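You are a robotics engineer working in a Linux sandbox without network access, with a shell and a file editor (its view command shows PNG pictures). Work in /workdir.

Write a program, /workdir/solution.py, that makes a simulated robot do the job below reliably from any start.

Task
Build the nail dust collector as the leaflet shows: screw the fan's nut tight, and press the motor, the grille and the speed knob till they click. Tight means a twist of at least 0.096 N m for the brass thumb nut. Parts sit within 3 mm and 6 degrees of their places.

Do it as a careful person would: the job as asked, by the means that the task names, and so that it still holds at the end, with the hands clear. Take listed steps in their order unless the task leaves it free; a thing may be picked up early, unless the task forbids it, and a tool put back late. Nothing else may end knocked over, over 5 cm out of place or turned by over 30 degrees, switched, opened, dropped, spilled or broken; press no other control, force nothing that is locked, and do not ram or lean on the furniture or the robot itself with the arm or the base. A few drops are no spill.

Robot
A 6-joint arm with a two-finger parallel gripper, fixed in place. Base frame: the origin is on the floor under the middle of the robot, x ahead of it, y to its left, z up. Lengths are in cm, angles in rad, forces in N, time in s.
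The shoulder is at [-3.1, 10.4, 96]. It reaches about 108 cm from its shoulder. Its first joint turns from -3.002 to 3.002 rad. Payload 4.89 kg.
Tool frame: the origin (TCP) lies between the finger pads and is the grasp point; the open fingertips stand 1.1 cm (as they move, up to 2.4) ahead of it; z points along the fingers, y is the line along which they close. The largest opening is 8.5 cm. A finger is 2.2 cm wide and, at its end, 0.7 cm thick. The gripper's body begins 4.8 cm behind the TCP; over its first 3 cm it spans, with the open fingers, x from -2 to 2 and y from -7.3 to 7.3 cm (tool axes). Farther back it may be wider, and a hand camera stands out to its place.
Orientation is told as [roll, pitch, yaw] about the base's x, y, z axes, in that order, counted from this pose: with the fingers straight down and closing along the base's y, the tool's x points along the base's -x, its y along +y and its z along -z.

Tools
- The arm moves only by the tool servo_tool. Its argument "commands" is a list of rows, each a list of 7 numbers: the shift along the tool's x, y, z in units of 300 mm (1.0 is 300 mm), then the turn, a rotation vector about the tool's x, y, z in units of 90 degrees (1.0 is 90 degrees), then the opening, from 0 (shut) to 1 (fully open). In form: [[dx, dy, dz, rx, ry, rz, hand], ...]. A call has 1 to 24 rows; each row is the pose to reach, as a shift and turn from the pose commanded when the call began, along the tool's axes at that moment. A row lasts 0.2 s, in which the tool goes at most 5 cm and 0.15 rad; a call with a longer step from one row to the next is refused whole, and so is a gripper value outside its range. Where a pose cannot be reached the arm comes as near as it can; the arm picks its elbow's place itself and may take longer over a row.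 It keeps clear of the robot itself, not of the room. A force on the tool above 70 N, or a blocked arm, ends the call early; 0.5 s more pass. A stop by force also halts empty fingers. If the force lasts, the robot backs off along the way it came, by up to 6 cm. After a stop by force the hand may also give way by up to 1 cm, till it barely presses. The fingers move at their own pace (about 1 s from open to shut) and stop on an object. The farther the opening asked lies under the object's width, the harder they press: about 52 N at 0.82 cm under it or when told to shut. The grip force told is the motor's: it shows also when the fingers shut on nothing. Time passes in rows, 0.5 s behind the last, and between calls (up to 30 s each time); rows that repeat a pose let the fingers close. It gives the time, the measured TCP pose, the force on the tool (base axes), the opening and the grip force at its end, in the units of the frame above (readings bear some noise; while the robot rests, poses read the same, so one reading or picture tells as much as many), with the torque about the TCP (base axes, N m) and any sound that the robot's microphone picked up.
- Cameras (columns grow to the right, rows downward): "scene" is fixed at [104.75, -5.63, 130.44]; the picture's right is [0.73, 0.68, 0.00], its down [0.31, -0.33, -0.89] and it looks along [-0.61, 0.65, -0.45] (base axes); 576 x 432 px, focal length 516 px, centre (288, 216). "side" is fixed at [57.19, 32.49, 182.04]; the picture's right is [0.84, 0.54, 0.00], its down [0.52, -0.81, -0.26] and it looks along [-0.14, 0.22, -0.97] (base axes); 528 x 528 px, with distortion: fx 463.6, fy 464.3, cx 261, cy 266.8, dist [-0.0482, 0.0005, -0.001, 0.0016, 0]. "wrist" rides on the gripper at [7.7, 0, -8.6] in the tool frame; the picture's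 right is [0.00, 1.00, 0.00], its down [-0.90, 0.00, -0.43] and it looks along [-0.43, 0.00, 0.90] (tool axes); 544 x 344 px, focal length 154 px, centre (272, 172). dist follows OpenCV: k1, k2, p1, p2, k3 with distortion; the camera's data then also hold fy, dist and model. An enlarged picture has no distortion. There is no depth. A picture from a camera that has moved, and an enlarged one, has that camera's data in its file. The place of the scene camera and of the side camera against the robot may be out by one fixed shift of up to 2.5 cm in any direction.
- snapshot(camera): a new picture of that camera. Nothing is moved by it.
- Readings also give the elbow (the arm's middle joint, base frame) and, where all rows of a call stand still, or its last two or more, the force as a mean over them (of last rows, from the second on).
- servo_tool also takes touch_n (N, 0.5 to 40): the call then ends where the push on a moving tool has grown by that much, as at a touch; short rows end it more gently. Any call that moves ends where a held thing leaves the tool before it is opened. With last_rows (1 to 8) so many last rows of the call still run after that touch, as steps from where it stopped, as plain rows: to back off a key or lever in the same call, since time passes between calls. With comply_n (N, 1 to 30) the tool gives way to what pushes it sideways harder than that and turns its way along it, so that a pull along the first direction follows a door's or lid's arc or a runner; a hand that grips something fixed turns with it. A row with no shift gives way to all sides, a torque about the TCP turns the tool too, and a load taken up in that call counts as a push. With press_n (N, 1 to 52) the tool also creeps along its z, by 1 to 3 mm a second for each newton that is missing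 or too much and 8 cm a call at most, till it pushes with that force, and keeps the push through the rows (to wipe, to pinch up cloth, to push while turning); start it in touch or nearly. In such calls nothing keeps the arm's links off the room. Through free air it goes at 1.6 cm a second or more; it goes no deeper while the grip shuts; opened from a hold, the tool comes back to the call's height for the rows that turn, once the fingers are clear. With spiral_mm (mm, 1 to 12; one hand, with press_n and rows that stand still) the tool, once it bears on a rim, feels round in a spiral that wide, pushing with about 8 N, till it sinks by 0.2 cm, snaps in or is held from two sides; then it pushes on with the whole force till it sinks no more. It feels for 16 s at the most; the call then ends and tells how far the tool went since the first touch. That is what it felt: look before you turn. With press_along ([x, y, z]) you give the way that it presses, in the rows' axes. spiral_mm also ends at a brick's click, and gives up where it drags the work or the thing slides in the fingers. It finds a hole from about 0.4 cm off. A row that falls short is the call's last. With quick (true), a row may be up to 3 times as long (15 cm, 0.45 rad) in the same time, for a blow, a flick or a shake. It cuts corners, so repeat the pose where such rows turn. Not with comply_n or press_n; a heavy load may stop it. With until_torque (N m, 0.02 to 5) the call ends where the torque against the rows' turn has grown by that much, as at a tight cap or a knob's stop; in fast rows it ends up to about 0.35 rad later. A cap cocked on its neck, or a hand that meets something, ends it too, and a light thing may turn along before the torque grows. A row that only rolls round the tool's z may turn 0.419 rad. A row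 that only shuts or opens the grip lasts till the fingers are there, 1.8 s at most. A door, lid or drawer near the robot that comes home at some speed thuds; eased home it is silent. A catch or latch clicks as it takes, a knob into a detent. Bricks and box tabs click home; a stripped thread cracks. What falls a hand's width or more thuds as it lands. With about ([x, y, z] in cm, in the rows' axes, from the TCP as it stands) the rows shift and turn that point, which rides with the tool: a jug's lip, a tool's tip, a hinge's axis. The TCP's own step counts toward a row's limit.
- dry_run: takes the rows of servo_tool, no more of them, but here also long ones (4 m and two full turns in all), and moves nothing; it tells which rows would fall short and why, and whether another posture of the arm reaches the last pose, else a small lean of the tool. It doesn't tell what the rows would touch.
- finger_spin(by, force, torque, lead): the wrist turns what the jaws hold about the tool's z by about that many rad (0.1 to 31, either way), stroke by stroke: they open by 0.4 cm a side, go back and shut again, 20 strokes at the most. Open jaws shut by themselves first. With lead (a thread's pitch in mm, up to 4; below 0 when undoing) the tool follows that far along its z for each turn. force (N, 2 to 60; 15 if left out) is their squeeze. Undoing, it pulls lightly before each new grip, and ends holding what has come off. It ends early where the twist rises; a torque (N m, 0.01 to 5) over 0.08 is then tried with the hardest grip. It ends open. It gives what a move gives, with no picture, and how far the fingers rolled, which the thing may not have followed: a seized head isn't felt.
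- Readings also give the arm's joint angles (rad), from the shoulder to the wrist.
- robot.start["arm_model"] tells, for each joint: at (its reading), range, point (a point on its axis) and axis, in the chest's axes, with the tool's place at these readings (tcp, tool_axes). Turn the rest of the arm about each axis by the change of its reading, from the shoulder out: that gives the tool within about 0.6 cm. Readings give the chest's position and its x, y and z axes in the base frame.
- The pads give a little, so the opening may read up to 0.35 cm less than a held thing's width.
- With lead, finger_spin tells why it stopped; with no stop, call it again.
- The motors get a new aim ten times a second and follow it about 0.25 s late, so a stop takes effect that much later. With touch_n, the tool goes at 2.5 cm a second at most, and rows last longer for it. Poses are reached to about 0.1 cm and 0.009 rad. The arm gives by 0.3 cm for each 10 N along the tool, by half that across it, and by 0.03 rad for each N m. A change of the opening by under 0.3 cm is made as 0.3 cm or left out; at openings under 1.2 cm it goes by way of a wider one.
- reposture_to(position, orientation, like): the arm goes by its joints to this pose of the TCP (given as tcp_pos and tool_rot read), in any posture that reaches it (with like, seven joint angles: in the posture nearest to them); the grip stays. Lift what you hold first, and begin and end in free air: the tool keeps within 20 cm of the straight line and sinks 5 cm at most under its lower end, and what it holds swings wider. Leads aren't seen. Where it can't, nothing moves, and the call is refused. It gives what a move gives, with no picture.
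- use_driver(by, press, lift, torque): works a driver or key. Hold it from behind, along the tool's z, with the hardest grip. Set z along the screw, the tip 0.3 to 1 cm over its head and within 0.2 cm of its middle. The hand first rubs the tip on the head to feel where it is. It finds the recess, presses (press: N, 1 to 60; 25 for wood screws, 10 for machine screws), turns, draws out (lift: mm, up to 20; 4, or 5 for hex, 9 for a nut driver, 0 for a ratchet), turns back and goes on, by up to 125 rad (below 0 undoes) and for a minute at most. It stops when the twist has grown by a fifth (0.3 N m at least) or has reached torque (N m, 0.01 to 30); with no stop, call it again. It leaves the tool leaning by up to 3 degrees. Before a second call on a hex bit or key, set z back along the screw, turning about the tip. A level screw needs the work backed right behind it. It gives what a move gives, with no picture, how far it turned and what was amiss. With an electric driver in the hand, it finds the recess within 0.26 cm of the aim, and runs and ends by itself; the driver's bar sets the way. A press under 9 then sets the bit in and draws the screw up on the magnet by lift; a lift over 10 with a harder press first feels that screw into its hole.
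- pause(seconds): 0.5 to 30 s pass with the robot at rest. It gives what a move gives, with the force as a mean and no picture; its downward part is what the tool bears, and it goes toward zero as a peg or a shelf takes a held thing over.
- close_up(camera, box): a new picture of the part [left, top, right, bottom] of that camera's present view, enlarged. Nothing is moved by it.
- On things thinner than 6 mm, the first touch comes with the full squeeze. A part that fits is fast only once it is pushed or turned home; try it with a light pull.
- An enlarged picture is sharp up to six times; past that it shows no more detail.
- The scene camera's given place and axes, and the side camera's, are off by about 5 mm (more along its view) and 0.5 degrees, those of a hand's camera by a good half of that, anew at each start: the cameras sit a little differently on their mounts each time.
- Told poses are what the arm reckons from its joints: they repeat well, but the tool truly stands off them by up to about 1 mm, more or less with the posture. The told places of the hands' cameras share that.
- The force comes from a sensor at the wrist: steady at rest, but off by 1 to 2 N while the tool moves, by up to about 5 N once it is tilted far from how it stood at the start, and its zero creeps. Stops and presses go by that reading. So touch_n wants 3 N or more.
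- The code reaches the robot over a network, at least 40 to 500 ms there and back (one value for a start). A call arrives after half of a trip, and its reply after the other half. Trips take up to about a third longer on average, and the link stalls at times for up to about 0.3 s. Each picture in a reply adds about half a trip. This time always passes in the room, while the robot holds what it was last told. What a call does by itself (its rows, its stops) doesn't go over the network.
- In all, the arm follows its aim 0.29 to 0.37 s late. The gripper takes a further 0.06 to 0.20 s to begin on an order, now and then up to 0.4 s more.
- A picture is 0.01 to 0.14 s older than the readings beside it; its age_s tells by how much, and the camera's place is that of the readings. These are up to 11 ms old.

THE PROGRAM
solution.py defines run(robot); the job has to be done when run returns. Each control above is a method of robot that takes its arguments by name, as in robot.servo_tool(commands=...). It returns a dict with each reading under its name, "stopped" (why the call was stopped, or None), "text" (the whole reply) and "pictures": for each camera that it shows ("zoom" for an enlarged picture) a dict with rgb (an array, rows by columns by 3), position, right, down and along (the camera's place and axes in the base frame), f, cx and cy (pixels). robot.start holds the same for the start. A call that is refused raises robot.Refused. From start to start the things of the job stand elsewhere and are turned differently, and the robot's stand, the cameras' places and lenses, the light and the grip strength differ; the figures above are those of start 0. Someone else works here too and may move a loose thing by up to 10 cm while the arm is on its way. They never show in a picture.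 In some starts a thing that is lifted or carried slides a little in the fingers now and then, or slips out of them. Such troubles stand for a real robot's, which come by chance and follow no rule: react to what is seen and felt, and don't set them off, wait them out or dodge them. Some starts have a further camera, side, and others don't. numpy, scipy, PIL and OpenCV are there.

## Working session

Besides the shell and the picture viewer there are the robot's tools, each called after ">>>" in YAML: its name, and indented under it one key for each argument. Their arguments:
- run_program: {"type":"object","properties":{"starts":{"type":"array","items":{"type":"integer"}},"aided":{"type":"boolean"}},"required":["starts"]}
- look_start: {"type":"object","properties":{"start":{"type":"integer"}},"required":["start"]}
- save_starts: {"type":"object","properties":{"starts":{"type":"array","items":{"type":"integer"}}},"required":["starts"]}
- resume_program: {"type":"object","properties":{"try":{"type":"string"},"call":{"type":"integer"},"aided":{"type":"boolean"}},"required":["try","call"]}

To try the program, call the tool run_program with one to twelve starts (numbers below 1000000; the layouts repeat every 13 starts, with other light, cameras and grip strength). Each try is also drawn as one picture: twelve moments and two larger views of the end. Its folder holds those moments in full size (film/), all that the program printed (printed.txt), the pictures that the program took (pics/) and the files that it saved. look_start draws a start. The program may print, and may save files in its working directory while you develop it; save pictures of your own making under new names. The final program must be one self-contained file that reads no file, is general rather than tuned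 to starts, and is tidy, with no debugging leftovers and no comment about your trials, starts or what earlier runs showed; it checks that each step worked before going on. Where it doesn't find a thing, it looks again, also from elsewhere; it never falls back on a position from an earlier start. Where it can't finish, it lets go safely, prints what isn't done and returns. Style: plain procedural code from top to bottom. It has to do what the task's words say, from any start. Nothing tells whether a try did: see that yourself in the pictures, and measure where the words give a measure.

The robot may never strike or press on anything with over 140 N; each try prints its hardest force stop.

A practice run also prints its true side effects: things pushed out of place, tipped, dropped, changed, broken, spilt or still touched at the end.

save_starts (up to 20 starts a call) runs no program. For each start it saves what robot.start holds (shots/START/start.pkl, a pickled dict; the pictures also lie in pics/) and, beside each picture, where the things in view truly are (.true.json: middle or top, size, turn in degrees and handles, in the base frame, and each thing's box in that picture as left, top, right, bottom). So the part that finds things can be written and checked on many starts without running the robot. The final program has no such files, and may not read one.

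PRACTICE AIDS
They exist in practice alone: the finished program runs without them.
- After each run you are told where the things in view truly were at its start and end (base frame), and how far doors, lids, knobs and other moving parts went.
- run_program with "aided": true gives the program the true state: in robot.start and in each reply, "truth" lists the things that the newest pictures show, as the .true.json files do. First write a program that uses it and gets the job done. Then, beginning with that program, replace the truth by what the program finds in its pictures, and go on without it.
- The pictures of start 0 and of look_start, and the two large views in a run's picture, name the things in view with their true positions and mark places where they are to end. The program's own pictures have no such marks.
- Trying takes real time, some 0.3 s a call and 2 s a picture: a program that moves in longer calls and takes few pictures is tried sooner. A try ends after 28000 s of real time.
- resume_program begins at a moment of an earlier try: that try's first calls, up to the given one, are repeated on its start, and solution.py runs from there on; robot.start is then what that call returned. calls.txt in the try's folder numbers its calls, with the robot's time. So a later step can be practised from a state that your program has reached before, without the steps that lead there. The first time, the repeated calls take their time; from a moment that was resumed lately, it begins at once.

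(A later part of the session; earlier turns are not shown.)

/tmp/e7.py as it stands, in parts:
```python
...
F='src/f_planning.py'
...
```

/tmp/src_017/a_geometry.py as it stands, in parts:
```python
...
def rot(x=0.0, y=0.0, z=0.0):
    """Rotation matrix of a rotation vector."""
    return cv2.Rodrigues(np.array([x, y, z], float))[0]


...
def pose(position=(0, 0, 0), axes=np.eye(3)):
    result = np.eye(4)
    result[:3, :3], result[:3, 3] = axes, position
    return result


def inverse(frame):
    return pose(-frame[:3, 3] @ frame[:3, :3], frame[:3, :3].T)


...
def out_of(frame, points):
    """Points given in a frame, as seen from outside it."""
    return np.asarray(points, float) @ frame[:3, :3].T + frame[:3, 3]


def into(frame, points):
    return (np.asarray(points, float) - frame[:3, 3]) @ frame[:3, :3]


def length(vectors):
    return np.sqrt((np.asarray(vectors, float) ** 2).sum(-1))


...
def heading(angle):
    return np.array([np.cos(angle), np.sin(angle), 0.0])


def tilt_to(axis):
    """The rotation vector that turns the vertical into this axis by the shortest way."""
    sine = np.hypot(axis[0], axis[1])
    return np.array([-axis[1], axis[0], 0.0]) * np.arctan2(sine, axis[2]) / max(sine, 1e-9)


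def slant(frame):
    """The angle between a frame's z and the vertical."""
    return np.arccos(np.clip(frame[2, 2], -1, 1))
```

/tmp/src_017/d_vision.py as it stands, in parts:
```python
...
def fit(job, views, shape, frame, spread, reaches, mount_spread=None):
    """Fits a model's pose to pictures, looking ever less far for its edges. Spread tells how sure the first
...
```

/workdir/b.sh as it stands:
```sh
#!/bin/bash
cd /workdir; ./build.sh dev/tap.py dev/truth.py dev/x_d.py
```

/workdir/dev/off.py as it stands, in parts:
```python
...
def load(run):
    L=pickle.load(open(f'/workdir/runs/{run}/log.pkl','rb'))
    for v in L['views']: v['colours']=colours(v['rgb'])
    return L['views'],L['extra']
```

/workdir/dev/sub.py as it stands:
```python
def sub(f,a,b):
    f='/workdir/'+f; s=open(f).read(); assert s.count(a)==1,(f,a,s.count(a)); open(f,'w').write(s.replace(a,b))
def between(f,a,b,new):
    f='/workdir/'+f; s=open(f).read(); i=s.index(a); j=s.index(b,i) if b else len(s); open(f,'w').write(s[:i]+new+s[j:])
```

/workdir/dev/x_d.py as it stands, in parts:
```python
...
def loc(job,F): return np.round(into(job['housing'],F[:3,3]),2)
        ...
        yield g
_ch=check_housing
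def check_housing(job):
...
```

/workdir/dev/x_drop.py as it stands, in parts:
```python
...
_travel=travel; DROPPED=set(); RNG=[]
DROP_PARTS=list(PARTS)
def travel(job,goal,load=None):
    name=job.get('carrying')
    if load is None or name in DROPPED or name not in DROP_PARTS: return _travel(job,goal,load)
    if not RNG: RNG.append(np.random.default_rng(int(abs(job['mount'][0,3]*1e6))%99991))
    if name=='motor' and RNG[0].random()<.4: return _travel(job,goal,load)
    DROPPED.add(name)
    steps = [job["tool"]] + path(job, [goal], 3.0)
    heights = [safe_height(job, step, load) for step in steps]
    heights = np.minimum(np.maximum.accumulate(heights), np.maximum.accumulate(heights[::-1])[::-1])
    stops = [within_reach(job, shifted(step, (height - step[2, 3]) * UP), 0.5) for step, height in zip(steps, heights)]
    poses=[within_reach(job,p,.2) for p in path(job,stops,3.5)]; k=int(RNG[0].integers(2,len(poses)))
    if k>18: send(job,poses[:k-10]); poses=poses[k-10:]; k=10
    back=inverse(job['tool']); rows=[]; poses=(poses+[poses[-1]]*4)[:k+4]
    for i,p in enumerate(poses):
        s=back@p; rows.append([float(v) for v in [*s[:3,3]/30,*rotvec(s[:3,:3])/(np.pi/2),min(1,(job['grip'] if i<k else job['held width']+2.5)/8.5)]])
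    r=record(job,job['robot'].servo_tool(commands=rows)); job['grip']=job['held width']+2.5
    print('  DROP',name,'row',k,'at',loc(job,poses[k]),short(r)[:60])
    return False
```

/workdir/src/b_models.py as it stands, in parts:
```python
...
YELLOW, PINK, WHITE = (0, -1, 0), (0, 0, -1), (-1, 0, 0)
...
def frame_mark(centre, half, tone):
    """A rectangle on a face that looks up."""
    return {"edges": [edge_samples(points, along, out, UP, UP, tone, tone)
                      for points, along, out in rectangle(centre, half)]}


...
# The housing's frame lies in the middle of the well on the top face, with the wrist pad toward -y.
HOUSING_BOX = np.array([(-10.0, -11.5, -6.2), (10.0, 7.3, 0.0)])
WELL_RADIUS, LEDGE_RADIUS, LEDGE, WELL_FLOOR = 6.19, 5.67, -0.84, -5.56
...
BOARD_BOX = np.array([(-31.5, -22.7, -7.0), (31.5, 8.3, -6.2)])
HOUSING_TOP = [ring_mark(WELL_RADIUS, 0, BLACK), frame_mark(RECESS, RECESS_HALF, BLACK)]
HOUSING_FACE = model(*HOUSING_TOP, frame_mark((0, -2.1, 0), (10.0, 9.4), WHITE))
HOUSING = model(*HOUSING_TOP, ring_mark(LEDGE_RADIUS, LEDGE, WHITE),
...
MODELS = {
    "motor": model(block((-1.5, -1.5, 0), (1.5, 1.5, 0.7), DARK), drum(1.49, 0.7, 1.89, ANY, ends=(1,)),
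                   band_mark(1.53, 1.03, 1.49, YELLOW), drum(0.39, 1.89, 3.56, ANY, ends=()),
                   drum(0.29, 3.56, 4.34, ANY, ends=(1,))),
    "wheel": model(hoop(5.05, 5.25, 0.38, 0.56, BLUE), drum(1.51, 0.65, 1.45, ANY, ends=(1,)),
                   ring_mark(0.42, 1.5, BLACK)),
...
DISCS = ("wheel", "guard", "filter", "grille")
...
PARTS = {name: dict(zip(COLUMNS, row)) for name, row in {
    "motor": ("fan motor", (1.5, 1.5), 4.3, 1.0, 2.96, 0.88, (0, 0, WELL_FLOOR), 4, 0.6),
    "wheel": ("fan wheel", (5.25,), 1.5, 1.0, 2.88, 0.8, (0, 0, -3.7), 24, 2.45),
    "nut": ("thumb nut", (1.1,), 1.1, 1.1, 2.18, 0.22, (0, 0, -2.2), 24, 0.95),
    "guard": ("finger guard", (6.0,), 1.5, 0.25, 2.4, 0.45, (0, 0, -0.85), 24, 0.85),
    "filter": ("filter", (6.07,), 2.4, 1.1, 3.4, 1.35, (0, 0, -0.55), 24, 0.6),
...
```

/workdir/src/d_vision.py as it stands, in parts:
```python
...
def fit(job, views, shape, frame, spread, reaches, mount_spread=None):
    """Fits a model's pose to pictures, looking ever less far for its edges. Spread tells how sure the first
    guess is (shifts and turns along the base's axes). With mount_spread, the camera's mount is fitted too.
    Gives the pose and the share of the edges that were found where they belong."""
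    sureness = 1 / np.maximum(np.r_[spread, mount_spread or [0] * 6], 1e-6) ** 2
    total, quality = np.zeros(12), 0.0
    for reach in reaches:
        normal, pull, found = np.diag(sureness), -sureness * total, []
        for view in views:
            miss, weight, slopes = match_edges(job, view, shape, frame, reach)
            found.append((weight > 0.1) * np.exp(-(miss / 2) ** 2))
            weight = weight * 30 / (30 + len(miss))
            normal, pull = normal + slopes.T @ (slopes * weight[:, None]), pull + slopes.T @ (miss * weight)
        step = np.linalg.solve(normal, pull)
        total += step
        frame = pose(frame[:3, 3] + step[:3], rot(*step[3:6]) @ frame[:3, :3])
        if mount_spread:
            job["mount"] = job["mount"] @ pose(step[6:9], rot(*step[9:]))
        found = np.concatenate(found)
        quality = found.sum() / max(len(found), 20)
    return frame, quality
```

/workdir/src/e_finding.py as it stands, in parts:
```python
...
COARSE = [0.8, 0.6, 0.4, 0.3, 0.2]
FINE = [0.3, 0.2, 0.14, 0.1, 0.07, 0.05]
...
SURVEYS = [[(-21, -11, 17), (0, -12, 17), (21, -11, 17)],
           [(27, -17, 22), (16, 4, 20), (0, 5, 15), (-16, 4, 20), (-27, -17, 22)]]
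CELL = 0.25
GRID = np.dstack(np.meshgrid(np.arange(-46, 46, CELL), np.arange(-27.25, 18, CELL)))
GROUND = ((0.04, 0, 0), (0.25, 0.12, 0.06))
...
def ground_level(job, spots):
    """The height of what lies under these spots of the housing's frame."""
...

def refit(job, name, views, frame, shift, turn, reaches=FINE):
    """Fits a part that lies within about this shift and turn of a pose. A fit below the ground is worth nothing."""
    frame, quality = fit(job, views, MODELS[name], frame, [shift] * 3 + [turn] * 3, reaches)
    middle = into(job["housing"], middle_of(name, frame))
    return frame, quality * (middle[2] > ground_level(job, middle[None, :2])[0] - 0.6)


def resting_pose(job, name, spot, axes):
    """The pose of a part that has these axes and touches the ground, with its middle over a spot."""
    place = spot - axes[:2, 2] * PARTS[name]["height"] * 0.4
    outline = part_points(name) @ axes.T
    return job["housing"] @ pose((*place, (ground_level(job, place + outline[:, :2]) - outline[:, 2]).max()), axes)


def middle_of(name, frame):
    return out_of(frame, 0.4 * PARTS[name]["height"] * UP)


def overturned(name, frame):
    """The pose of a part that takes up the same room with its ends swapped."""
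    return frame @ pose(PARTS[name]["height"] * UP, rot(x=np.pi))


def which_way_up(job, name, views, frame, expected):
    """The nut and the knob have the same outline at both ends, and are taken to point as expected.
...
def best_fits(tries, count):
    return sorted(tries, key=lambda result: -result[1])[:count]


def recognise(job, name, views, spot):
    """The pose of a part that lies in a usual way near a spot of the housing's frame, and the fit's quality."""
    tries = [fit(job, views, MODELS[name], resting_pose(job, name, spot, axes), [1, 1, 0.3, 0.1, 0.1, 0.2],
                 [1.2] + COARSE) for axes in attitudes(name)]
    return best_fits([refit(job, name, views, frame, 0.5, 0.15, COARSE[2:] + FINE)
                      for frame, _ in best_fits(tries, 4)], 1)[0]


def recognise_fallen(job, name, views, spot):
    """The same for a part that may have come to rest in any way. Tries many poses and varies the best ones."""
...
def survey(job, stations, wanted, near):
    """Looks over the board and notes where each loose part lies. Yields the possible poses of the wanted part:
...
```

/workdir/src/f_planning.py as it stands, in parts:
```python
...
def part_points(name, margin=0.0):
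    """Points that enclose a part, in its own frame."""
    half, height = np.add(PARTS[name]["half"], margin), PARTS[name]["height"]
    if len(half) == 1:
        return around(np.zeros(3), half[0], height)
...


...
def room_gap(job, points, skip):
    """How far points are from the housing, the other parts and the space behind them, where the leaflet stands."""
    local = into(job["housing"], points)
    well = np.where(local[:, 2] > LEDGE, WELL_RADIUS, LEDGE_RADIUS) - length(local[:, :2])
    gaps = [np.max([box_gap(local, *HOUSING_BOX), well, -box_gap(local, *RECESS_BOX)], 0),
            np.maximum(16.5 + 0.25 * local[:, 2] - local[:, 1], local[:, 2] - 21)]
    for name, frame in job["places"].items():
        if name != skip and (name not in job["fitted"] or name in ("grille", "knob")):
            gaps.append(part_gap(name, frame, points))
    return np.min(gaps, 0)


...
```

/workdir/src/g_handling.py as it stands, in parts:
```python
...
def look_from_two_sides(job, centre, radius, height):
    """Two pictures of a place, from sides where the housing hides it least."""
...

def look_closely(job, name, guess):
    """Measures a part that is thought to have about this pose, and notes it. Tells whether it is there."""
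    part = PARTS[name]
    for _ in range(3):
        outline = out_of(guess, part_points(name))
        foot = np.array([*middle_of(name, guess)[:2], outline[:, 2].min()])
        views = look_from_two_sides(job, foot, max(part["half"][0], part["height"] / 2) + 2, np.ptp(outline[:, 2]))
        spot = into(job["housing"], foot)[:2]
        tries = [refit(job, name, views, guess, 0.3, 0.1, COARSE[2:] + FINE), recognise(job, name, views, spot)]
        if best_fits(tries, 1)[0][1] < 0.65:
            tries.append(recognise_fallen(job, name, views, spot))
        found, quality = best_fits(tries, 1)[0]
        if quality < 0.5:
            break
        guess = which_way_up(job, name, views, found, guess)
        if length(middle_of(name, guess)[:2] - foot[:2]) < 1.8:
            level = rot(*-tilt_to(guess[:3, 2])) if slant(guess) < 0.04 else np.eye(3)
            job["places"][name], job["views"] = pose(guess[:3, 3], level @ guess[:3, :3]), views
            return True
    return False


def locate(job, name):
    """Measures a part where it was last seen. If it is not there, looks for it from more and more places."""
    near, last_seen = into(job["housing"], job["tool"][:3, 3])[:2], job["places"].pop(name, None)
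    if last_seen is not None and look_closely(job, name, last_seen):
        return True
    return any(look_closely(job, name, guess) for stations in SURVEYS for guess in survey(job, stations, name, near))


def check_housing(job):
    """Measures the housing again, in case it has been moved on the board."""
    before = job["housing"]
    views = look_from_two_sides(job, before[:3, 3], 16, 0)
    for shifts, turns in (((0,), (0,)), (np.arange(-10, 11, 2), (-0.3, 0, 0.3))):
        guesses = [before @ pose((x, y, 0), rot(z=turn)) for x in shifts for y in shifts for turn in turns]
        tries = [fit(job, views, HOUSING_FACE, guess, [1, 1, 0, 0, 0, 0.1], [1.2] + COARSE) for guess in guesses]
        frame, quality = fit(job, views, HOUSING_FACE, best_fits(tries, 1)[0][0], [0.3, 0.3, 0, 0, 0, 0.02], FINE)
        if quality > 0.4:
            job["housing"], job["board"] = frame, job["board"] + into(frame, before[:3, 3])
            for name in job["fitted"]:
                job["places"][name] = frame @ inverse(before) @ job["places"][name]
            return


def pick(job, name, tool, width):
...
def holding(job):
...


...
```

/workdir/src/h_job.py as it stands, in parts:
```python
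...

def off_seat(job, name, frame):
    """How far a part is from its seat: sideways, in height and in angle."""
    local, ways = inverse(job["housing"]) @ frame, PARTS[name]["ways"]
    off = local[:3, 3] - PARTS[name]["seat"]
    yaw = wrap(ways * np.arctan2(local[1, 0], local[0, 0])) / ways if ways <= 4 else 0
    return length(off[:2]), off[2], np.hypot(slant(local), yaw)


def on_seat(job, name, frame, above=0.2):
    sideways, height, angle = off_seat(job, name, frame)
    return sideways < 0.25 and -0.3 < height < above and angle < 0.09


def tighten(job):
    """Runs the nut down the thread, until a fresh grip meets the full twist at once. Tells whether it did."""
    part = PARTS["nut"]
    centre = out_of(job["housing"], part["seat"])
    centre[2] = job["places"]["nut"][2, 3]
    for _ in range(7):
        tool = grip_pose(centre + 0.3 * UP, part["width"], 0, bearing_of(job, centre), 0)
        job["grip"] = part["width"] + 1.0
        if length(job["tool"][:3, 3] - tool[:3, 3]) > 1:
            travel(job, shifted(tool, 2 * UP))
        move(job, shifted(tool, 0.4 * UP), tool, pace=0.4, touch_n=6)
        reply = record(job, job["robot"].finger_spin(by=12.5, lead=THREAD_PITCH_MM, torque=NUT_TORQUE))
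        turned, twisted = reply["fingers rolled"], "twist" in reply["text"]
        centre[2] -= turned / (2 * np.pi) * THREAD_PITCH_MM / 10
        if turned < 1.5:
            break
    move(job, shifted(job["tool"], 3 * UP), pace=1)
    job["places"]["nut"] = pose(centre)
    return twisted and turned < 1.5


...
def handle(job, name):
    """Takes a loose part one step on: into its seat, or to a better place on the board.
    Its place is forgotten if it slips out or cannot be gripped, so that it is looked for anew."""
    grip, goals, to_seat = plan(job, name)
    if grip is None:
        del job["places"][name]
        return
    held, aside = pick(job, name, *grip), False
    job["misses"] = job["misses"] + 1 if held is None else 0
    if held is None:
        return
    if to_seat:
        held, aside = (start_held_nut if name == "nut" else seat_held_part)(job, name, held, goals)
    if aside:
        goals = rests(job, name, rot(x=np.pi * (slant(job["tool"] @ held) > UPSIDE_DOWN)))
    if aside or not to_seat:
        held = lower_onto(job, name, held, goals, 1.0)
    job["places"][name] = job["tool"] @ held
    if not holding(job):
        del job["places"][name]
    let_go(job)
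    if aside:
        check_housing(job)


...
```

```bash
cd /workdir && cat > /tmp/e8.py <<'EOF'
exec(open('dev/sub.py').read())
B='src/b_models.py'
sub(B,'[(-10.0, -11.5, -6.2), (10.0, 7.3, 0.0)]','[(-10.15, -11.68, -6.2), (10.15, 7.12, 0.0)]')
sub(B,'frame_mark((0, -2.1, 0), (10.0, 9.4), WHITE)','frame_mark((0, -2.28, 0), (10.15, 9.4), WHITE)')
sub(B,'''HOUSING_TOP = [''','''LEAFLET_FOOT = 16.5
HOUSING_TOP = [''')
sub('src/f_planning.py','np.maximum(16.5 + 0.25','np.maximum(LEAFLET_FOOT + 0.25')
E='src/e_finding.py'
sub(E,'np.arange(-27.25, 18, CELL)','np.arange(-27.25, LEAFLET_FOOT, CELL)')
between(E,'def refit','def resting_pose','''def refit(job, name, views, frame, shift, turn, reaches=FINE):
    """Fits a part that lies within about this shift and turn of a pose."""
    return fit(job, views, MODELS[name], frame, [shift] * 3 + [turn] * 3, reaches)


def refit_at_rest(job, name, views, frame, shift, turn, reaches=FINE):
    """The same, but a fit in the ground, in the air or on the leaflet is worth nothing."""
    frame, quality = refit(job, name, views, frame, shift, turn, reaches)
    points = into(job["housing"], np.vstack([middle_of(name, frame), out_of(frame, part_points(name))]))
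    heights = points[:, 2] - ground_level(job, points[:, :2])
    return frame, quality * (heights[0] > -0.6 and (heights.min() < 2.7 or name in DISCS) and points[0, 1] < LEAFLET_FOOT)


def levelled(job, name, views, frame, quality):
    """A part that seems to stand nearly level is taken to be level, if that fits about as well."""
    if slant(frame) > 0.16:
        return frame
    middle = pose(middle_of(name, frame))
    level = middle @ pose(axes=rot(*-tilt_to(frame[:3, 2]))) @ inverse(middle) @ frame
    level, level_quality = fit(job, views, MODELS[name], level, [0.2, 0.2, 0.2, 0, 0, 0.05], FINE)
    return level if level_quality > quality - 0.12 else frame


''')
s=open(E).read(); i=s.index('def recognise(job'); s=s[:i]+s[i:].replace('refit(job','refit_at_rest(job'); open(E,'w').write(s)
G='src/g_handling.py'
between(G,'def look_closely','def check_housing','''def look_closely(job, name, guess):
    """Measures a part that is thought to have about this pose, and notes it. Tells whether it is there."""
    part = PARTS[name]
    for _ in range(3):
        outline = out_of(guess, part_points(name))
        foot = np.array([*middle_of(name, guess)[:2], outline[:, 2].min()])
        views = look_from_two_sides(job, foot, max(part["half"][0], part["height"] / 2) + 2, np.ptp(outline[:, 2]))
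        spot = into(job["housing"], foot)[:2]
        tries = [refit_at_rest(job, name, views, guess, 0.3, 0.1, COARSE[2:] + FINE), recognise(job, name, views, spot)]
        if best_fits(tries, 1)[0][1] < 0.65:
            tries.append(recognise_fallen(job, name, views, spot))
        found, quality = best_fits(tries, 1)[0]
        well_in_view = length(middle_of(name, found) - middle_of(name, guess)) < 1.8
        if quality < (0.5 if well_in_view else 0.4):
            break
        guess = which_way_up(job, name, views, levelled(job, name, views, found, quality), guess)
        if well_in_view:
            job["places"][name], job["views"] = guess, views
            return True
    return False


def comb(job, name, spot):
    """The poses of a part that best fit two pictures of the ground round a spot, whatever the colours are."""
    views = look_from_two_sides(job, out_of(job["housing"], (*spot, ground_level(job, spot[None])[0])), 7, 2)
    rings = ((0, 1), (4, 4)) if PARTS[name]["half"][0] > 4 else ((0, 1), (2, 6), (3.8, 10))
    found = [recognise_fallen(job, name, views, spot + radius * heading(2 * np.pi * step / count)[:2])
             for radius, count in rings for step in range(count)]
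    return [frame for frame, quality in best_fits(found, 2) if quality > 0.35]


def search(job, name, near):
    """Yields the poses that a lost part may have, looking from more and more places."""
    yield from survey(job, SURVEYS[0], name, near)
    if length(near) < 12:
        yield from comb(job, name, np.zeros(2))
    yield from survey(job, SURVEYS[1], name, near)
    yield from comb(job, name, near)


def locate(job, name):
    """Measures a part where it was last seen, or else searches for it."""
    last_seen = job["places"].pop(name, None)
    if last_seen is not None and look_closely(job, name, last_seen):
        return True
    near = into(job["housing"], (job["tool"] if last_seen is None else last_seen)[:3, 3])[:2]
    return any(look_closely(job, name, guess) for guess in search(job, name, near))


''')
sub(G,'''    for shifts, turns in (((0,), (0,)),''','''    for view in views:
        view["blockers"] += [(frame, MODELS[name]) for name, frame in job["places"].items()]
    for shifts, turns in (((0,), (0,)),''')
H='src/h_job.py'
between(H,'def off_seat','def tighten','''def off_seat(job, name, frame):
    """How far a part is from its seat, sideways and in height."""
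    off = into(job["housing"], middle_of(name, frame)) - middle_of(name, pose(PARTS[name]["seat"]))
    return length(off[:2]), off[2]


def on_seat(job, name, frame, above=0.2):
    sideways, height = off_seat(job, name, frame)
    return sideways < 0.25 and -0.3 < height < above and slant(frame) < 0.16


''')
sub(H,'''    Its place is forgotten if it slips out or cannot be gripped, so that it is looked for anew."""''','''    If it slips out, it is expected right below. If it cannot be gripped, it is looked for anew."""''')
sub(H,'''    job["places"][name] = job["tool"] @ held
    if not holding(job):
        del job["places"][name]
''','''    frame = job["tool"] @ held
    below = resting_pose(job, name, into(job["housing"], middle_of(name, frame))[:2], frame[:3, :3])
    job["places"][name] = frame if holding(job) else below
''')
EOF
python3 /tmp/e8.py; cat > /tmp/c1.py <<'EOF'
exec(open('/workdir/dev/off.py').read())
import time
V,E=load('020_start30'); H=pose([41.969,75.687,80.927],rot(z=-.0031)); job={'mount':E['mount'],'housing':H,'places':dict(E['places']),'fitted':[],'board':BOARD_BOX}
for ns in ((260,262),(282,284),(311,313),(340,342)):
    W=[v for v in V if v['n'] in ns]; look_from_two_sides=lambda *a:W; job['housing']=H; check_housing(job); print(len(W),into(H,job['housing'][:3,3]),job['housing'][1,0]-H[1,0],fit(job,W,HOUSING_FACE,job['housing'],[.01]*6,FINE[-2:])[1])
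V,E=load('020_start33'); H=pose([47.074,75.728,81.097],rot(z=-.0083)); job={'mount':E['mount'],'housing':H,'places':{},'fitted':[],'board':BOARD_BOX}
print([(v['n'],v.get('phase')) for v in V if 97<v['n']<155])
for ns in ((106,108),(150,152),(10,12)):
    W=[v for v in V if v['n'] in ns]; look_from_two_sides=lambda *a:W; t=time.time(); R=comb(job,'motor',np.zeros(2)); print(len(W),[(into(H,F[:3,3]).round(2),round(slant(F),2),round(refit(job,'motor',W,F,.1,.02)[1],2)) for F in R],time.time()-t)
EOF
python3 /tmp/c1.py
```

```text
2 [-0.072  0.058  0.   ] 0.0009438815435356194 0.6556881646637406
2 [-0.089  0.088  0.   ] 0.0007430086188585975 0.6493844309510474
2 [-0.074  0.067  0.   ] -0.0005170678266471409 0.6570908660409902
2 [-0.092  0.034  0.   ] 0.00011804125075188208 0.6554407778946082
[(100, 'survey'), (102, 'survey'), (104, 'survey'), (106, 'look'), (108, 'look'), (110, 'look'), (112, 'look'), (114, 'look'), (116, 'look'), (118, 'look'), (121, 'look'), (124, 'look'), (126, 'look'), (128, 'look'), (130, 'look'), (132, 'survey'), (134, 'survey'), (136, 'survey'), (138, 'survey'), (140, 'survey'), (142, 'look'), (144, 'look'), (146, 'look'), (148, 'look'), (150, 'look'), (152, 'look')]
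2 [(array([-2.55, -2.23, -6.33]), np.float64(0.81), np.float64(0.78)), (array([-0.43, -0.19, -2.9 ]), np.float64(3.03), np.float64(0.77))] 63.292383432388306
2 [(array([-2.45,  3.83, -4.09]), np.float64(1.57), np.float64(0.77)), (array([-2.45,  3.83, -4.09]), np.float64(1.57), np.float64(0.77))] 72.18526601791382Traceback (most recent call last):
  File "/tmp/c1.py", line 9, in <module>
    W=[v for v in V if v['n'] in ns]; look_from_two_sides=lambda *a:W; t=time.time(); R=comb(job,'motor',np.zeros(2)); print(len(W),[(into(H,F[:3,3]).round(2),round(slant(F),2),round(refit(job,'motor',W,F,.1,.02)[1],2)) for F in R],time.time()-t)
                                                                                        ~~~~^^^^^^^^^^^^^^^^^^^^^^^^^
  File "src", line 1137, in comb
  File "src", line 811, in recognise_fallen
  File "src", line 749, in refit_at_rest
  File "src", line 744, in refit
  File "src", line 535, in fit
ValueError: need at least one array to concatenate
```

```bash
cd /workdir && cat > /tmp/e9.py <<'EOF'
exec(open('dev/sub.py').read())
G='src/g_handling.py'
sub(G,'''        if quality > 0.4:
            job["housing"], job["board"] = frame, job["board"] + into(frame, before[:3, 3])
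            for name in job["fitted"]:
                job["places"][name] = frame @ inverse(before) @ job["places"][name]
            return
''','''        if quality > 0.4:
            break
    if quality > 0.4 and length(out_of(frame, HOUSING_BOX) - out_of(before, HOUSING_BOX)).max() > 0.17:
        job["housing"], job["board"] = frame, job["board"] + into(frame, before[:3, 3])
        for name in job["fitted"]:
            job["places"][name] = frame @ inverse(before) @ job["places"][name]
''')
sub('dev/x_d.py','_ch=check_housing','''_comb=comb
def comb(job,name,spot):
    job['phase']='comb'; R=_comb(job,name,spot); print(f"[{job['robot'].n}] comb {name} {np.round(spot)}",[(loc(job,g),round(slant(g),2)) for g in R]); return R
_ch=check_housing''')
sub('dev/x_drop.py',"DROP_PARTS=list(PARTS)","DROP_PARTS=['motor','nut','knob','pad']; LATE=.6")
sub('dev/x_drop.py',"k=int(RNG[0].integers(2,len(poses)))","k=int(RNG[0].integers(max(2,int(LATE*len(poses))),len(poses)))")
sub('dev/x_drop.py',"if name=='motor' and RNG[0].random()<.4:","if LATE and length(into(job['housing'],goal[:3,3])[:2])>13:")
EOF
python3 /tmp/e9.py; python3 /tmp/t4.py | grep -c NONE; ./build.sh dev/tap.py dev/truth.py dev/x_d.py dev/x_drop.py
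```

```text
0
```

>>> run_program:
  starts: [42,43,45,47,49,52]
  aided: true

```text
start 42: the program ran to its end; ended at 1158 s after 443 calls; force stops 0; side effects: none; picture: runs/021_start42/film.png
truly, at the start (base frame, cm): fan wheel middle [13.0, 51.6, 75.5], turned -6.0 degrees; finger guard middle [66.0, 66.5, 75.5], turned 0.0 degrees; pleated filter middle [13.7, 67.5, 76.0], turned 120.0 degrees; wrist pad middle [35.5, 47.3, 76.0], turned 3.0 degrees; fan motor middle [29.1, 61.9, 76.3], turned 63.0 degrees; brass thumb nut middle [44.5, 41.6, 74.5], turned 1.0 degrees; top grille middle [65.8, 50.7, 75.9], turned 0.0 degrees; speed knob middle [56.8, 58.0, 75.7], turned 0.0 degrees; dust collector housing middle [42.0, 63.4, 78.4], turned 0.0 degrees; brown parts board middle [42.0, 58.5, 74.4], turned 0.0 degrees
truly, at the end (base frame, cm): fan wheel middle [42.1, 65.8, 78.1], turned -37.0 degrees; finger guard middle [42.1, 65.7, 80.8], turned 0.0 degrees; pleated filter middle [42.0, 65.7, 81.6], turned 90.0 degrees; wrist pad middle [36.6, 47.1, 76.0], turned 3.0 degrees; fan motor middle [42.0, 65.7, 77.6], turned 91.0 degrees; brass thumb nut middle [42.0, 65.7, 79.4], turned -70.0 degrees; top grille middle [42.0, 65.7, 82.1], turned 15.0 degrees; speed knob middle [50.3, 70.7, 82.0], turned 22.0 degrees; dust collector housing middle [42.0, 63.4, 78.4], turned 0.0 degrees; brown parts board middle [42.0, 58.5, 74.4], turned 0.0 degrees
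Not done: wrist pad. 442

start 43: the program ran to its end; ended at 1577 s after 613 calls; force stops 0; side effects: none; picture: runs/021_start43/film.png
truly, at the start (base frame, cm): fan wheel middle [16.7, 54.5, 75.5], turned 67.0 degrees; finger guard middle [66.5, 79.7, 75.5], turned 0.0 degrees; pleated filter middle [20.9, 79.7, 76.0], turned 160.0 degrees; wrist pad middle [35.5, 57.3, 76.0], turned 3.0 degrees; fan motor middle [48.6, 60.6, 76.3], turned 40.0 degrees; brass thumb nut middle [54.1, 54.1, 75.3], turned -121.0 degrees; top grille middle [71.0, 57.9, 75.8], turned 165.0 degrees; speed knob middle [55.7, 61.4, 75.7], turned 161.0 degrees
truly, at the end (base frame, cm): fan wheel middle [41.9, 75.8, 78.1], turned 70.0 degrees; finger guard middle [42.0, 75.7, 80.8], turned 15.0 degrees; pleated filter middle [42.0, 75.7, 81.6], turned 148.0 degrees; wrist pad middle [42.0, 66.5, 81.5], turned 0.0 degrees; fan motor middle [42.0, 75.7, 77.6], turned 89.0 degrees; brass thumb nut middle [42.0, 75.7, 79.4], turned -120.0 degrees; top grille middle [42.0, 75.7, 82.1], turned -105.0 degrees; speed knob middle [50.2, 80.7, 82.0], turned 1.0 degrees; dust collector housing middle [42.0, 73.4, 78.4], turned 0.0 degrees; brown parts board middle [42.0, 68.5, 74.4], turned 0.0 degrees; dust collector leaflet middle [43.4, 101.0, 87.3], turned -4.0 degrees
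Not done: wrist pad. 612

start 45: the program ran to its end; ended at 1138 s after 469 calls; force stops 0; side effects: none; picture: runs/021_start45/film.png
truly, at the start (base frame, cm): fan wheel middle [18.8, 45.5, 75.5], turned 50.0 degrees; finger guard middle [71.0, 66.5, 75.5], turned 0.0 degrees; pleated filter middle [22.6, 69.9, 76.0], turned 80.0 degrees; wrist pad middle [35.8, 46.0, 76.0], turned -157.0 degrees; fan motor middle [58.2, 48.0, 76.3], turned -79.0 degrees; brass thumb nut middle [57.0, 42.5, 75.1], turned 143.0 degrees; top grille middle [75.7, 48.7, 75.9], turned -38.0 degrees; speed knob middle [50.8, 46.2, 75.7], turned 115.0 degrees; dust collector housing middle [47.0, 63.4, 78.4], turned 0.0 degrees; brown parts board middle [47.0, 58.5, 74.4], turned 0.0 degrees
truly, at the end (base frame, cm): fan wheel middle [47.0, 65.8, 78.1], turned 35.0 degrees; finger guard middle [47.0, 65.7, 80.8], turned 0.0 degrees; pleated filter middle [47.0, 65.7, 81.6], turned 65.0 degrees; wrist pad middle [35.8, 46.0, 76.0], turned -157.0 degrees; fan motor middle [47.0, 65.7, 77.6], turned -180.0 degrees; brass thumb nut middle [47.0, 65.7, 79.4], turned 45.0 degrees; top grille middle [47.0, 65.7, 82.1], turned -22.0 degrees; speed knob middle [54.7, 68.1, 82.0], turned 167.0 degrees; dust collector housing middle [47.0, 63.4, 78.4], turned 0.0 degrees; brown parts board middle [47.0, 58.5, 74.4], turned 0.0 degrees; dust collector leaflet middle [56.0, 91.6, 87.3], turned 3.0 degrees
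Not done: speed knob, wrist pad. 468

start 47: the program ran to its end; ended at 937 s after 373 calls; force stops 0; side effects: none; picture: runs/021_start47/film.png
truly, at the start (base frame, cm): fan wheel middle [15.8, 54.5, 75.5], turned 45.0 degrees; finger guard middle [76.2, 73.5, 75.5], turned 16.0 degrees; pleated filter middle [20.9, 78.8, 76.0], turned -89.0 degrees; wrist pad middle [40.5, 57.3, 76.0], turned 3.0 degrees; fan motor middle [57.1, 54.9, 76.3], turned 59.0 degrees; brass thumb nut middle [38.4, 52.2, 75.0], turned 26.0 degrees; top grille middle [73.7, 56.3, 75.9], turned -66.0 degrees; speed knob middle [51.0, 60.4, 75.7], turned 150.0 degrees; wrist cushion middle [-20.3, 70.9, 75.9], turned 2.0 degrees
truly, at the end (base frame, cm): fan wheel middle [46.9, 75.8, 78.1], turned 44.0 degrees; finger guard middle [76.2, 73.5, 75.5], turned 16.0 degrees; pleated filter middle [20.9, 78.8, 76.0], turned -89.0 degrees; wrist pad middle [40.5, 57.3, 76.0], turned 3.0 degrees; fan motor middle [47.0, 75.7, 77.6], turned 91.0 degrees; brass thumb nut middle [23.6, 57.1, 75.3], turned 105.0 degrees; top grille middle [73.7, 56.3, 75.9], turned -66.0 degrees; speed knob middle [51.0, 60.4, 75.7], turned 150.0 degrees; dust collector housing middle [47.0, 73.4, 78.4], turned 0.0 degrees; brown parts board middle [47.0, 68.5, 74.4], turned 0.0 degrees
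Not done: thumb nut, finger guard, filter, grille, speed knob, wrist pad. 372

start 49: the program ran to its end; ended at 966 s after 383 calls; force stops 0; side effects: none; picture: runs/021_start49/film.png
truly, at the start (base frame, cm): fan wheel middle [27.6, 47.4, 75.5], turned -147.0 degrees; finger guard middle [81.0, 66.5, 75.5], turned 0.0 degrees; pleated filter middle [30.8, 72.5, 76.0], turned -85.0 degrees; wrist pad middle [52.8, 49.2, 76.0], turned -179.0 degrees; fan motor middle [65.5, 40.6, 76.1], turned -72.0 degrees; brass thumb nut middle [42.6, 46.8, 75.3], turned 70.0 degrees; top grille middle [84.1, 49.4, 75.9], turned 119.0 degrees; speed knob middle [72.7, 50.5, 75.7], turned -90.0 degrees
truly, at the end (base frame, cm): fan wheel middle [57.2, 65.7, 78.1], turned -147.0 degrees; finger guard middle [57.2, 65.8, 80.8], turned 0.0 degrees; pleated filter middle [57.2, 65.8, 81.6], turned -99.0 degrees; wrist pad middle [52.8, 49.2, 76.0], turned -179.0 degrees; fan motor middle [57.1, 65.8, 77.6], turned -90.0 degrees; brass thumb nut middle [57.1, 65.8, 79.4], turned 78.0 degrees; top grille middle [57.1, 65.8, 82.1], turned 134.0 degrees; speed knob middle [65.4, 70.8, 82.1], turned -61.0 degrees; dust collector housing middle [57.1, 63.5, 78.4], turned 0.0 degrees; dust collector leaflet middle [66.1, 90.3, 87.3], turned -11.0 degrees; brown parts board middle [57.1, 58.5, 74.4], turned 0.0 degrees
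Not done: speed knob, wrist pad. 382

start 52: the program ran to its end; ended at 2656 s after 691 calls; force stops 0; side effects: none; picture: runs/021_start52/film.png
truly, at the start (base frame, cm): fan wheel middle [17.2, 53.7, 75.5], turned 59.0 degrees; finger guard middle [73.8, 74.2, 75.5], turned -142.0 degrees; pleated filter middle [26.1, 73.0, 76.0], turned -57.0 degrees; wrist pad middle [36.9, 51.1, 76.0], turned -148.0 degrees; fan motor middle [51.3, 45.2, 76.1], turned -123.0 degrees; brass thumb nut middle [57.7, 53.0, 75.3], turned 67.0 degrees; top grille middle [71.6, 51.8, 75.9], turned 50.0 degrees; speed knob middle [60.3, 66.6, 75.7], turned 88.0 degrees; brown parts board middle [47.0, 63.5, 74.4], turned 0.0 degrees
truly, at the end (base frame, cm): fan wheel middle [17.2, 53.7, 75.5], turned 59.0 degrees; finger guard middle [73.8, 74.2, 75.5], turned -142.0 degrees; pleated filter middle [26.1, 73.0, 76.0], turned -57.0 degrees; wrist pad middle [36.9, 51.1, 76.0], turned -148.0 degrees; fan motor middle [50.0, 72.6, 76.7], turned 56.0 degrees; brass thumb nut middle [57.7, 53.0, 75.3], turned 67.0 degrees; top grille middle [71.6, 51.8, 75.9], turned 50.0 degrees; speed knob middle [60.3, 66.6, 75.7], turned 88.0 degrees; dust collector housing middle [47.0, 68.4, 78.4], turned 0.0 degrees; brown parts board middle [47.0, 63.5, 74.4], turned 0.0 degrees; dust collector leaflet middle [36.0, 94.4, 87.3], turned -6.0 degrees
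Not done: fan motor, fan wheel, thumb nut, finger guard, filter, grille, speed knob, wrist pad. 690
```

```bash
cd /workdir; cat > lg.sh <<'EOF'
#!/bin/bash
# condensed log from a pattern on: ./lg.sh RUN PATTERN [lines] [cols]
sed -n "/$2/,\$p" /workdir/runs/$1/dev.txt | grep -v "spin tips\|^END\| hand q\|pick ok\| press \(20\|36\|52\)" | tr -s ' ' | sed "s/array//g; s/'err', //; s/; the commanded pose is now.*//; s/np.float64//g; s/(\+\[/[/g; s/\])/]/g" | cut -c1-${4:-125} | head -${3:-40}
EOF
chmod +x lg.sh; ./lg.sh 021_start42 "pad look" 30; echo; ./lg.sh 021_start43 "pad look" 34; echo;  ./lg.sh 021_start45 "knob look" 30
```

```text
[300] pad look True q0.84 at [ -6.38 -18.47 -6.18] slant 0.00 [ 0.07, -0.04, 0.05], 0)
 plan lean 0 roll 0.8 w 3.4 final
 DROP pad row 5 at [ -6.35 -11.19 6.77] 
 [306] touch LOST [-0. -9.27 3.38] F [-1. -0.9 -0.4]
[311] pad look False q0.27 at [-4.9 -8.42 7.55] slant 1.11 [ 0.59, 9.09, 13.1 ], 180)
[317] survey3 pad #0 [-0.88 0.65 5.25] 0.98
[325] pad look False q0.31 at [-3.15 2.71 2.96] slant 0.57 [ 2.79, 21.85, 9. ], 180)
[325] survey3 pad #1 [ -5.11 -18.52 -5.5 ] 0.14
[329] pad look False q0.49 at [ -5.27 -18.92 -5.89] slant 0.07 [ 0.07, -0.2 , 0.34], 180)
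[329] survey3 pad #2 [ 6.09 -8.25 7.1 ] 1.19
[333] pad look False q0.32 at [ 8.28 -8.5 7.61] slant 1.37 [14.38, 8.98, 12.84], 180)
[337] comb pad [0. 0.] [[ -3.08, -10.69, 4.08], (0.66)), [1.96, 3.28, 6.7 ], (1.37))]
[341] pad look False q0.15 at [ 0.07 -9.3 -0.13] slant 0.07 [5.48, 9.2 , 6.1 ], 180)
[345] pad look False q0.29 at [-0.29 1.08 -0.48] slant 0.14 [ 5.15, 19.5 , 5.75], 180)
[355] survey5 pad #0 [ -5.2 -18.54 -6.53] 0.07
[359] pad look True q0.46 at [ -5.26 -18.87 -5.69] slant 0.00 [ 0.08, -0.25, 0.54], 180)
 plan lean 0 roll 0.8 w 3.4 final
 [361] pick FAILED preq 0.02 w 4.65
[365] pad look False q0.46 at [ -5.27 -18.87 -5.76] slant 0.01 [ 0.08, -0.24, 0.47], 180)
[371] survey3 pad #0 [0.58 0.8 6.48] 0.93
[375] pad look False q0.24 at [3.79 3.2 4.93] slant 1.21 [10.11, 20.9 , 10.36], 180)
[375] survey3 pad #1 [ -5.07 -18.68 -5.5 ] 0.10
[379] pad look True q0.47 at [ -5.26 -18.88 -5.74] slant 0.00 [ 0.09, -0.25, 0.5 ], 180)
 plan lean 0 roll 0.6 w 3.4 final
 [381] pick FAILED preq 0.12 w 4.65
[385] pad look False q0.45 at [ -5.28 -18.87 -5.83] slant 0.02 [ 0.07, -0.21, 0.41], 180)
[391] survey3 pad #0 [-18.04 -28.2 -3.51] 0.47
[395] pad look False q0.24 at [-16.38 -26.6 -0.58] slant 1.02 [-11.14, -6.82, 5.07], 180)
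[395] survey3 pad #1 [ -5.06 -18.71 -5.44] 0.09
[399] pad look False q0.44 at [ -5.22 -18.28 -5.39] slant 0.18 [0.18, 0.13, 0.83], 180)

[385] pad look True q0.86 at [ -6.51 -18.39 -6.18] slant 0.00 [-0. , 0.02, 0.04], 0)
 plan lean 7 roll 0.9 w 3.4 final
 DROP pad row 4 at [ -7.94 -13.05 6.88] 
 [391] touch LOST [-0.04 -9.36 3.24] F [-0.4 -1.2 0.5]
[396] pad look False q0.25 at [-6.25 -8.36 6.42] slant 1.20 [-2.16, 7.5 , 11.84], 180)
[402] survey3 pad #0 [ -3.96 -16.76 -5.53] 0.26
[406] pad look True q0.52 at [ -4.18 -16.55 -5.88] slant 0.28 [-0.01, 0.12, 0.28], 180)
 plan lean 16 roll 0.9 w 3.4 final
 [408] pick FAILED preq 0.28 w 4.61
[412] pad look True q0.59 at [ -4.13 -16.53 -5.85] slant 0.29 [0.04, 0.12, 0.31], 180)
 plan lean 18 roll 0.8 w 3.4 final
 [414] pick FAILED preq 0.24 w 4.61
[418] pad look True q0.55 at [ -4.18 -16.53 -5.83] slant 0.29 [0.01, 0.12, 0.33], 180)
 plan lean 18 roll 0.8 w 3.4 final
 [428] touch [-0.03 -9.35 -0.07] F [ 1.2 -0.6 0.5]
 [429] press 7 [-0.02 -9.34 -0.08] F [ 0. -1.8 5.7]
 [430] servo5 {'press_n': 7, 'spiral_mm': 3} e=[-0.27 -0.29 0.06] a=0.053 F=[ 0.3 -0.8 7. ] w=3.64 the tool went since the fi
 [430] press 7 {'spiral_mm': 3} [-0.31 -9.93 0.02] F [ 0.3 -0.8 7. ]
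 [435] touch [-0.01 -9.37 0.06] F [ 0.6 -0.5 1. ]
 [436] press 7 [-0. -9.35 0.04] F [-0.7 -1.6 5.9]
 [437] servo5 {'press_n': 7, 'spiral_mm': 3} e=[-0.52 0.42 0.02] a=0.047 F=[ 0.2 -1. 7.3] w=3.6 the tool went since the first
 [437] press 7 {'spiral_mm': 3} [-0.52 -9.21 0.06] F [ 0.2 -1. 7.3]
 [442] touch [ 0.01 -9.3 0.15] F [ 0.8 -0.4 0.9]
 [443] press 7 [ 0.01 -9.31 0.13] F [-0.2 -1.4 5.7]
 [444] servo5 {'press_n': 7, 'spiral_mm': 3} e=[-0.35 0.38 0.02] a=0.049 F=[ 0.2 -0.4 7.4] w=3.6 the tool went since the firs
 [444] press 7 {'spiral_mm': 3} [-0.33 -9.21 0.15] F [ 0.2 -0.4 7.4]
 [449] touch [-23.99 -15.25 -5.24] F [-0.1 -1.2 1.5]
 check_housing [0. 0. 0.] 0.0
[459] pad look False q0.45 at [-24.25 -16.28 -4.56] slant 0.51 [-0.86, -0.66, 1.5 ], 180)
[465] survey3 pad #0 [-23.03 -15.88 -6.01] 0.22
[469] pad look True q0.50 at [-23.49 -15.53 -5.89] slant 0.26 [ 0.14, -0.06, 0.29], 180)
 plan lean 15 roll 0.2 w 3.4 final
 [471] pick FAILED preq 0.15 w 4.64
[475] pad look True q0.46 at [-24.04 -15.24 -6.02] slant 0.00 [-0.12, 0.09, 0.2 ], 180)

[327] knob look True q0.86 at [ 3.88 -19.5 -6.19] slant 0.00 [0.02, 0.02, 0.11], 0)
 plan lean 0 roll -0.2 w 2.1 final
 DROP knob row 11 at [8.29 5.05 6.41] 
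 [333] touch LOST [8.13 5. 3.27] F [-0.5 0.5 -0.2]
[342] knob look True q0.74 at [7.89 3.33 1.03] slant 1.56 [-0.02, 0.01, 0.09], 90)
 plan lean 0 roll 0.5 w 2.695448267190433 REST
 [346] pick FAILED preq 0.70 w 3.84
[350] knob look True q0.77 at [7.88 3.34 1.06] slant 1.57 [-0.03, 0.02, 0.12], 90)
 plan lean 0 roll 0.5 w 2.695448267190433 REST
 [354] pick FAILED preq 0.76 w 3.88
[358] knob look True q0.77 at [7.88 3.33 1.06] slant 1.56 [-0.03, 0.01, 0.12], 90)
 plan lean 0 roll 0.5 w 2.695448267190433 REST
 [362] pick FAILED preq 0.67 w 3.96
[366] knob look True q0.76 at [7.89 3.34 1.07] slant 1.56 [-0.02, 0.01, 0.14], 90)
 plan lean 0 roll 0.5 w 2.695448267190433 REST
 [370] pick FAILED preq 0.76 w 3.88
[374] knob look True q0.63 at [7.9 3.39 1.04] slant 1.56 [-0. , 0.07, 0.1 ], 90)
 plan lean 1 roll -2.6 w 2.6954482671904336 REST
 [379] pick FAILED preq 0.83 w 3.84
[384] knob look True q0.79 at [7.89 3.35 1.02] slant 1.56 [-0.01, 0.02, 0.09], 90)
 plan lean 1 roll 0.5 w 2.695448267190433 REST
 [388] pick FAILED preq 0.77 w 3.96
[392] knob look True q0.77 at [7.89 3.34 0.99] slant 1.56 [-0.01, 0.02, 0.05], 90)
 plan lean 0 roll -2.6 w 2.6954482671904336 REST
 [397] pick FAILED preq 0.83 w 3.92
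[402] knob look True q0.75 at [7.91 3.36 1.01] slant 1.56 [0. , 0.04, 0.08], 90)
 plan lean 0 roll 0.5 w 2.695448267190433 REST
 [406] pick FAILED preq 0.76 w 3.92
[410] knob look True q0.78 at [7.91 3.36 1.04] slant 1.56 [0. , 0.04, 0.1 ], 90)
 plan lean 0 roll -2.6 w 2.6954482671904336 REST
```

```bash
cd /workdir && ./lg.sh 021_start47 "DROP nut" 34; echo; ./lg.sh 021_start49 "DROP knob" 30; echo;  ./lg.sh 021_start52 "DROP motor" 22
```

```text
 DROP nut row 10 at [-0.09 -0.28 5.92] 
 [171] touch LOST [ 0.05 -0.07 3.19] F [-0.1 -0.3 -0. ]
[176] nut look False q0.31 at [-0.46 0.51 -1.82] slant 1.88 [1.77, 4.54, 0.2 ], 88)
[182] survey3 nut #0 [-2.33 -3.77 -2.02] 1.60
[187] nut look True q0.72 at [-2.29 -3.71 -2.14] slant 1.52 [ 0.09, -0.03, 0.08], 88)
 plan lean 25 roll -0.8 w 0.5000000000000003 REST
 [192] pick FAILED preq 0.77 w 1.68
[197] nut look True q0.70 at [-2.27 -3.71 -2.14] slant 1.53 [ 0.01, -0.02, 0.17], 88)
 plan lean 25 roll -0.8 w 0.5000000000000003 REST
 [202] pick FAILED preq 0.72 w 1.64
[207] nut look True q0.74 at [-2.26 -3.69 -2.12] slant 1.52 [ 0.02, -0.01, 0.2 ], 88)
 plan lean 25 roll 2.4 w 0.5000000000000006 REST
 [211] pick FAILED preq 0.78 w 1.72
[216] nut look True q0.74 at [-2.21 -3.71 -2.19] slant 1.52 [ 0.07, -0.04, 0.12], 89)
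 plan lean 25 roll -0.8 w 0.5000000000000003 REST
 [221] pick FAILED preq 0.73 w 1.72
[226] nut look True q0.68 at [-2.22 -3.71 -2.13] slant 1.53 [0.06, 0.07, 0.18], 89)
 plan lean 25 roll -0.8 w 0.5000000000000003 REST
 [231] pick FAILED preq 0.74 w 1.72
[236] nut look True q0.74 at [-2.14 -3.73 -2.16] slant 1.53 [0.04, 0.03, 0.16], 89)
 plan None REST
[243] survey3 nut #0 [-2.19 -3.78 -2.08] 1.60
[248] nut look True q0.70 at [-2.12 -3.72 -2.11] slant 1.53 [0.06, 0.03, 0.2 ], 89)
 plan None REST
[255] survey3 nut #0 [-1.24 -3.9 -2.06] 1.54
[260] nut look True q0.55 at [-1.03 -3.81 -2.13] slant 1.62 [0.05, 0.02, 0.13], 89)
 plan None REST
[267] survey3 nut #0 [-2.21 -3.74 -2.01] 1.63
[272] nut look True q0.72 at [-2.16 -3.73 -2.2 ] slant 1.53 [0.02, 0.02, 0.11], 89)
 plan None REST
[279] survey3 nut #0 [-1.25 -3.93 -2.04] 1.49
[284] nut look True q0.58 at [-1.03 -3.79 -2.09] slant 1.61 [0.05, 0.04, 0.18], 89)
 plan None REST
[291] survey3 nut #0 [-1.25 -3.93 -2.07] 1.50

 DROP knob row 10 at [8.09 4.88 6.41] 
 [200] touch LOST [8.26 5.1 3.33] F [ 0.2 -0.5 -0.4]
[205] knob look True q0.86 at [8.21 5.02 0.1 ] slant 0.00 [-0.07, 0.06, -0.11], 0)
[217] knob look True q0.85 at [8.21 5.07 0.12] slant 0.00 [-0.06, 0.12, -0.09], 0)
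[229] knob look True q0.89 at [8.24 5.09 0.1 ] slant 0.00 [-0.03, 0.13, -0.12], 0)
[241] knob look True q0.80 at [8.25 5.06 0.09] slant 0.00 [-0.12, 0.1 , -0.12], 0)
[253] knob look True q0.84 at [8.29 5.07 0.06] slant 0.00 [-0.09, 0.11, -0.16], 0)
[265] knob look True q0.84 at [8.26 5.08 0.09] slant 0.00 [-0.11, 0.13, -0.12], 0)
[277] knob look True q0.84 at [8.3 5.12 0.07] slant 0.00 [-0.07, 0.17, -0.15], 0)
[289] knob look True q0.88 at [8.29 5.11 0.09] slant 0.00 [-0.09, 0.15, -0.12], 0)
[301] knob look True q0.87 at [8.31 5.14 0.07] slant 0.00 [-0.07, 0.09, -0.14], 0)
[313] knob look True q0.83 at [8.3 5.12 0.11] slant 0.00 [-0.07, 0.06, -0.1 ], 0)
[325] knob look True q0.89 at [8.35 5.1 0.09] slant 0.00 [-0.03, 0.04, -0.12], 0)
[337] knob look True q0.76 at [8.32 5.1 0.1 ] slant 0.00 [-0.06, 0.04, -0.12], 0)
[349] knob look True q0.84 at [8.35 5.14 0.14] slant 0.00 [-0.02, 0.08, -0.08], 0)
[361] knob look True q0.86 at [8.35 5.16 0.09] slant 0.00 [-0.13, 0.1 , -0.12], 0)
[373] knob look True q0.83 at [8.36 5.12 0.15] slant 0.00 [-0.12, 0.06, -0.06], 0)
Not done: speed knob, wrist pad.

 DROP motor row 10 at [ 0.08 -0.33 6.55] 
 [33] touch LOST [0.08 0.01 3.19] F [ 0.3 -0.5 0.3]
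[38] motor look False q0.29 at [-0.23 0.14 -6.24] slant 0.26 [-2.99, -2.29, 0.11], 114)
[44] survey3 motor #0 [-9.96 13.09 -3.92] 1.67
[48] motor look False q0.28 at [-12.18 15.29 -4.85] slant 1.73 [-13.25, 12.76, -0.93], 114)
[48] survey3 motor #1 [20.51 4.48 -3.67] 1.67
[52] motor look False q0.30 at [22.26 4.36 -5.85] slant 0.25 [18.97, 3.03, 0.51], 114)
[52] survey3 motor #2 [13.38 -4.82 -5.12] 1.72
[56] motor look False q0.16 at [13.87 -3.51 -5.9 ] slant 0.18 [10.6 , -5.67, 0.5 ], 114)
[56] survey3 motor #3 [5.21 5.34 3.79] 2.24
[60] motor look False q0.22 at [2.17 6.95 1.03] slant 0.55 [-0.59, 3.94, 7.14], 114)
[60] survey3 motor #4 [7.55 7.97 1.24] 1.04
[64] motor look False q0.21 at [ 5.67 8.45 -3.87] slant 0.09 [2.54, 6.34, 2.55], 114)
[64] survey3 motor #5 [ 7.71 15.4 -3.87] 2.28
[68] motor look False q0.29 at [ 7.75 13.63 -6.93] slant 0.12 [ 4.5 , 11.49, -0.52], 114)
[72] comb motor [0. 0.] [[8.06, 2.71, 2.58], (2.22)), [ 3.61, 0.02, -3.44], (1.98))]
[76] motor look False q0.15 at [3.27 0.34 1.64] slant 1.36 [ 2.32, -1.49, 6.36], 114)
[80] motor look True q0.73 at [ 3.6 -0.01 -3.49] slant 1.97 [-0.03, -0.06, -0.05], 114)
 plan None REST
[86] survey3 motor #0 [10.44 12.88 -4.28] 1.57
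[90] motor look False q0.24 at [ 6.88 13.57 -6. ] slant 0.88 [ 5.15, 10.78, -0.34], 114)
[90] survey3 motor #1 [20.54 4.47 -3.71] 1.68
```

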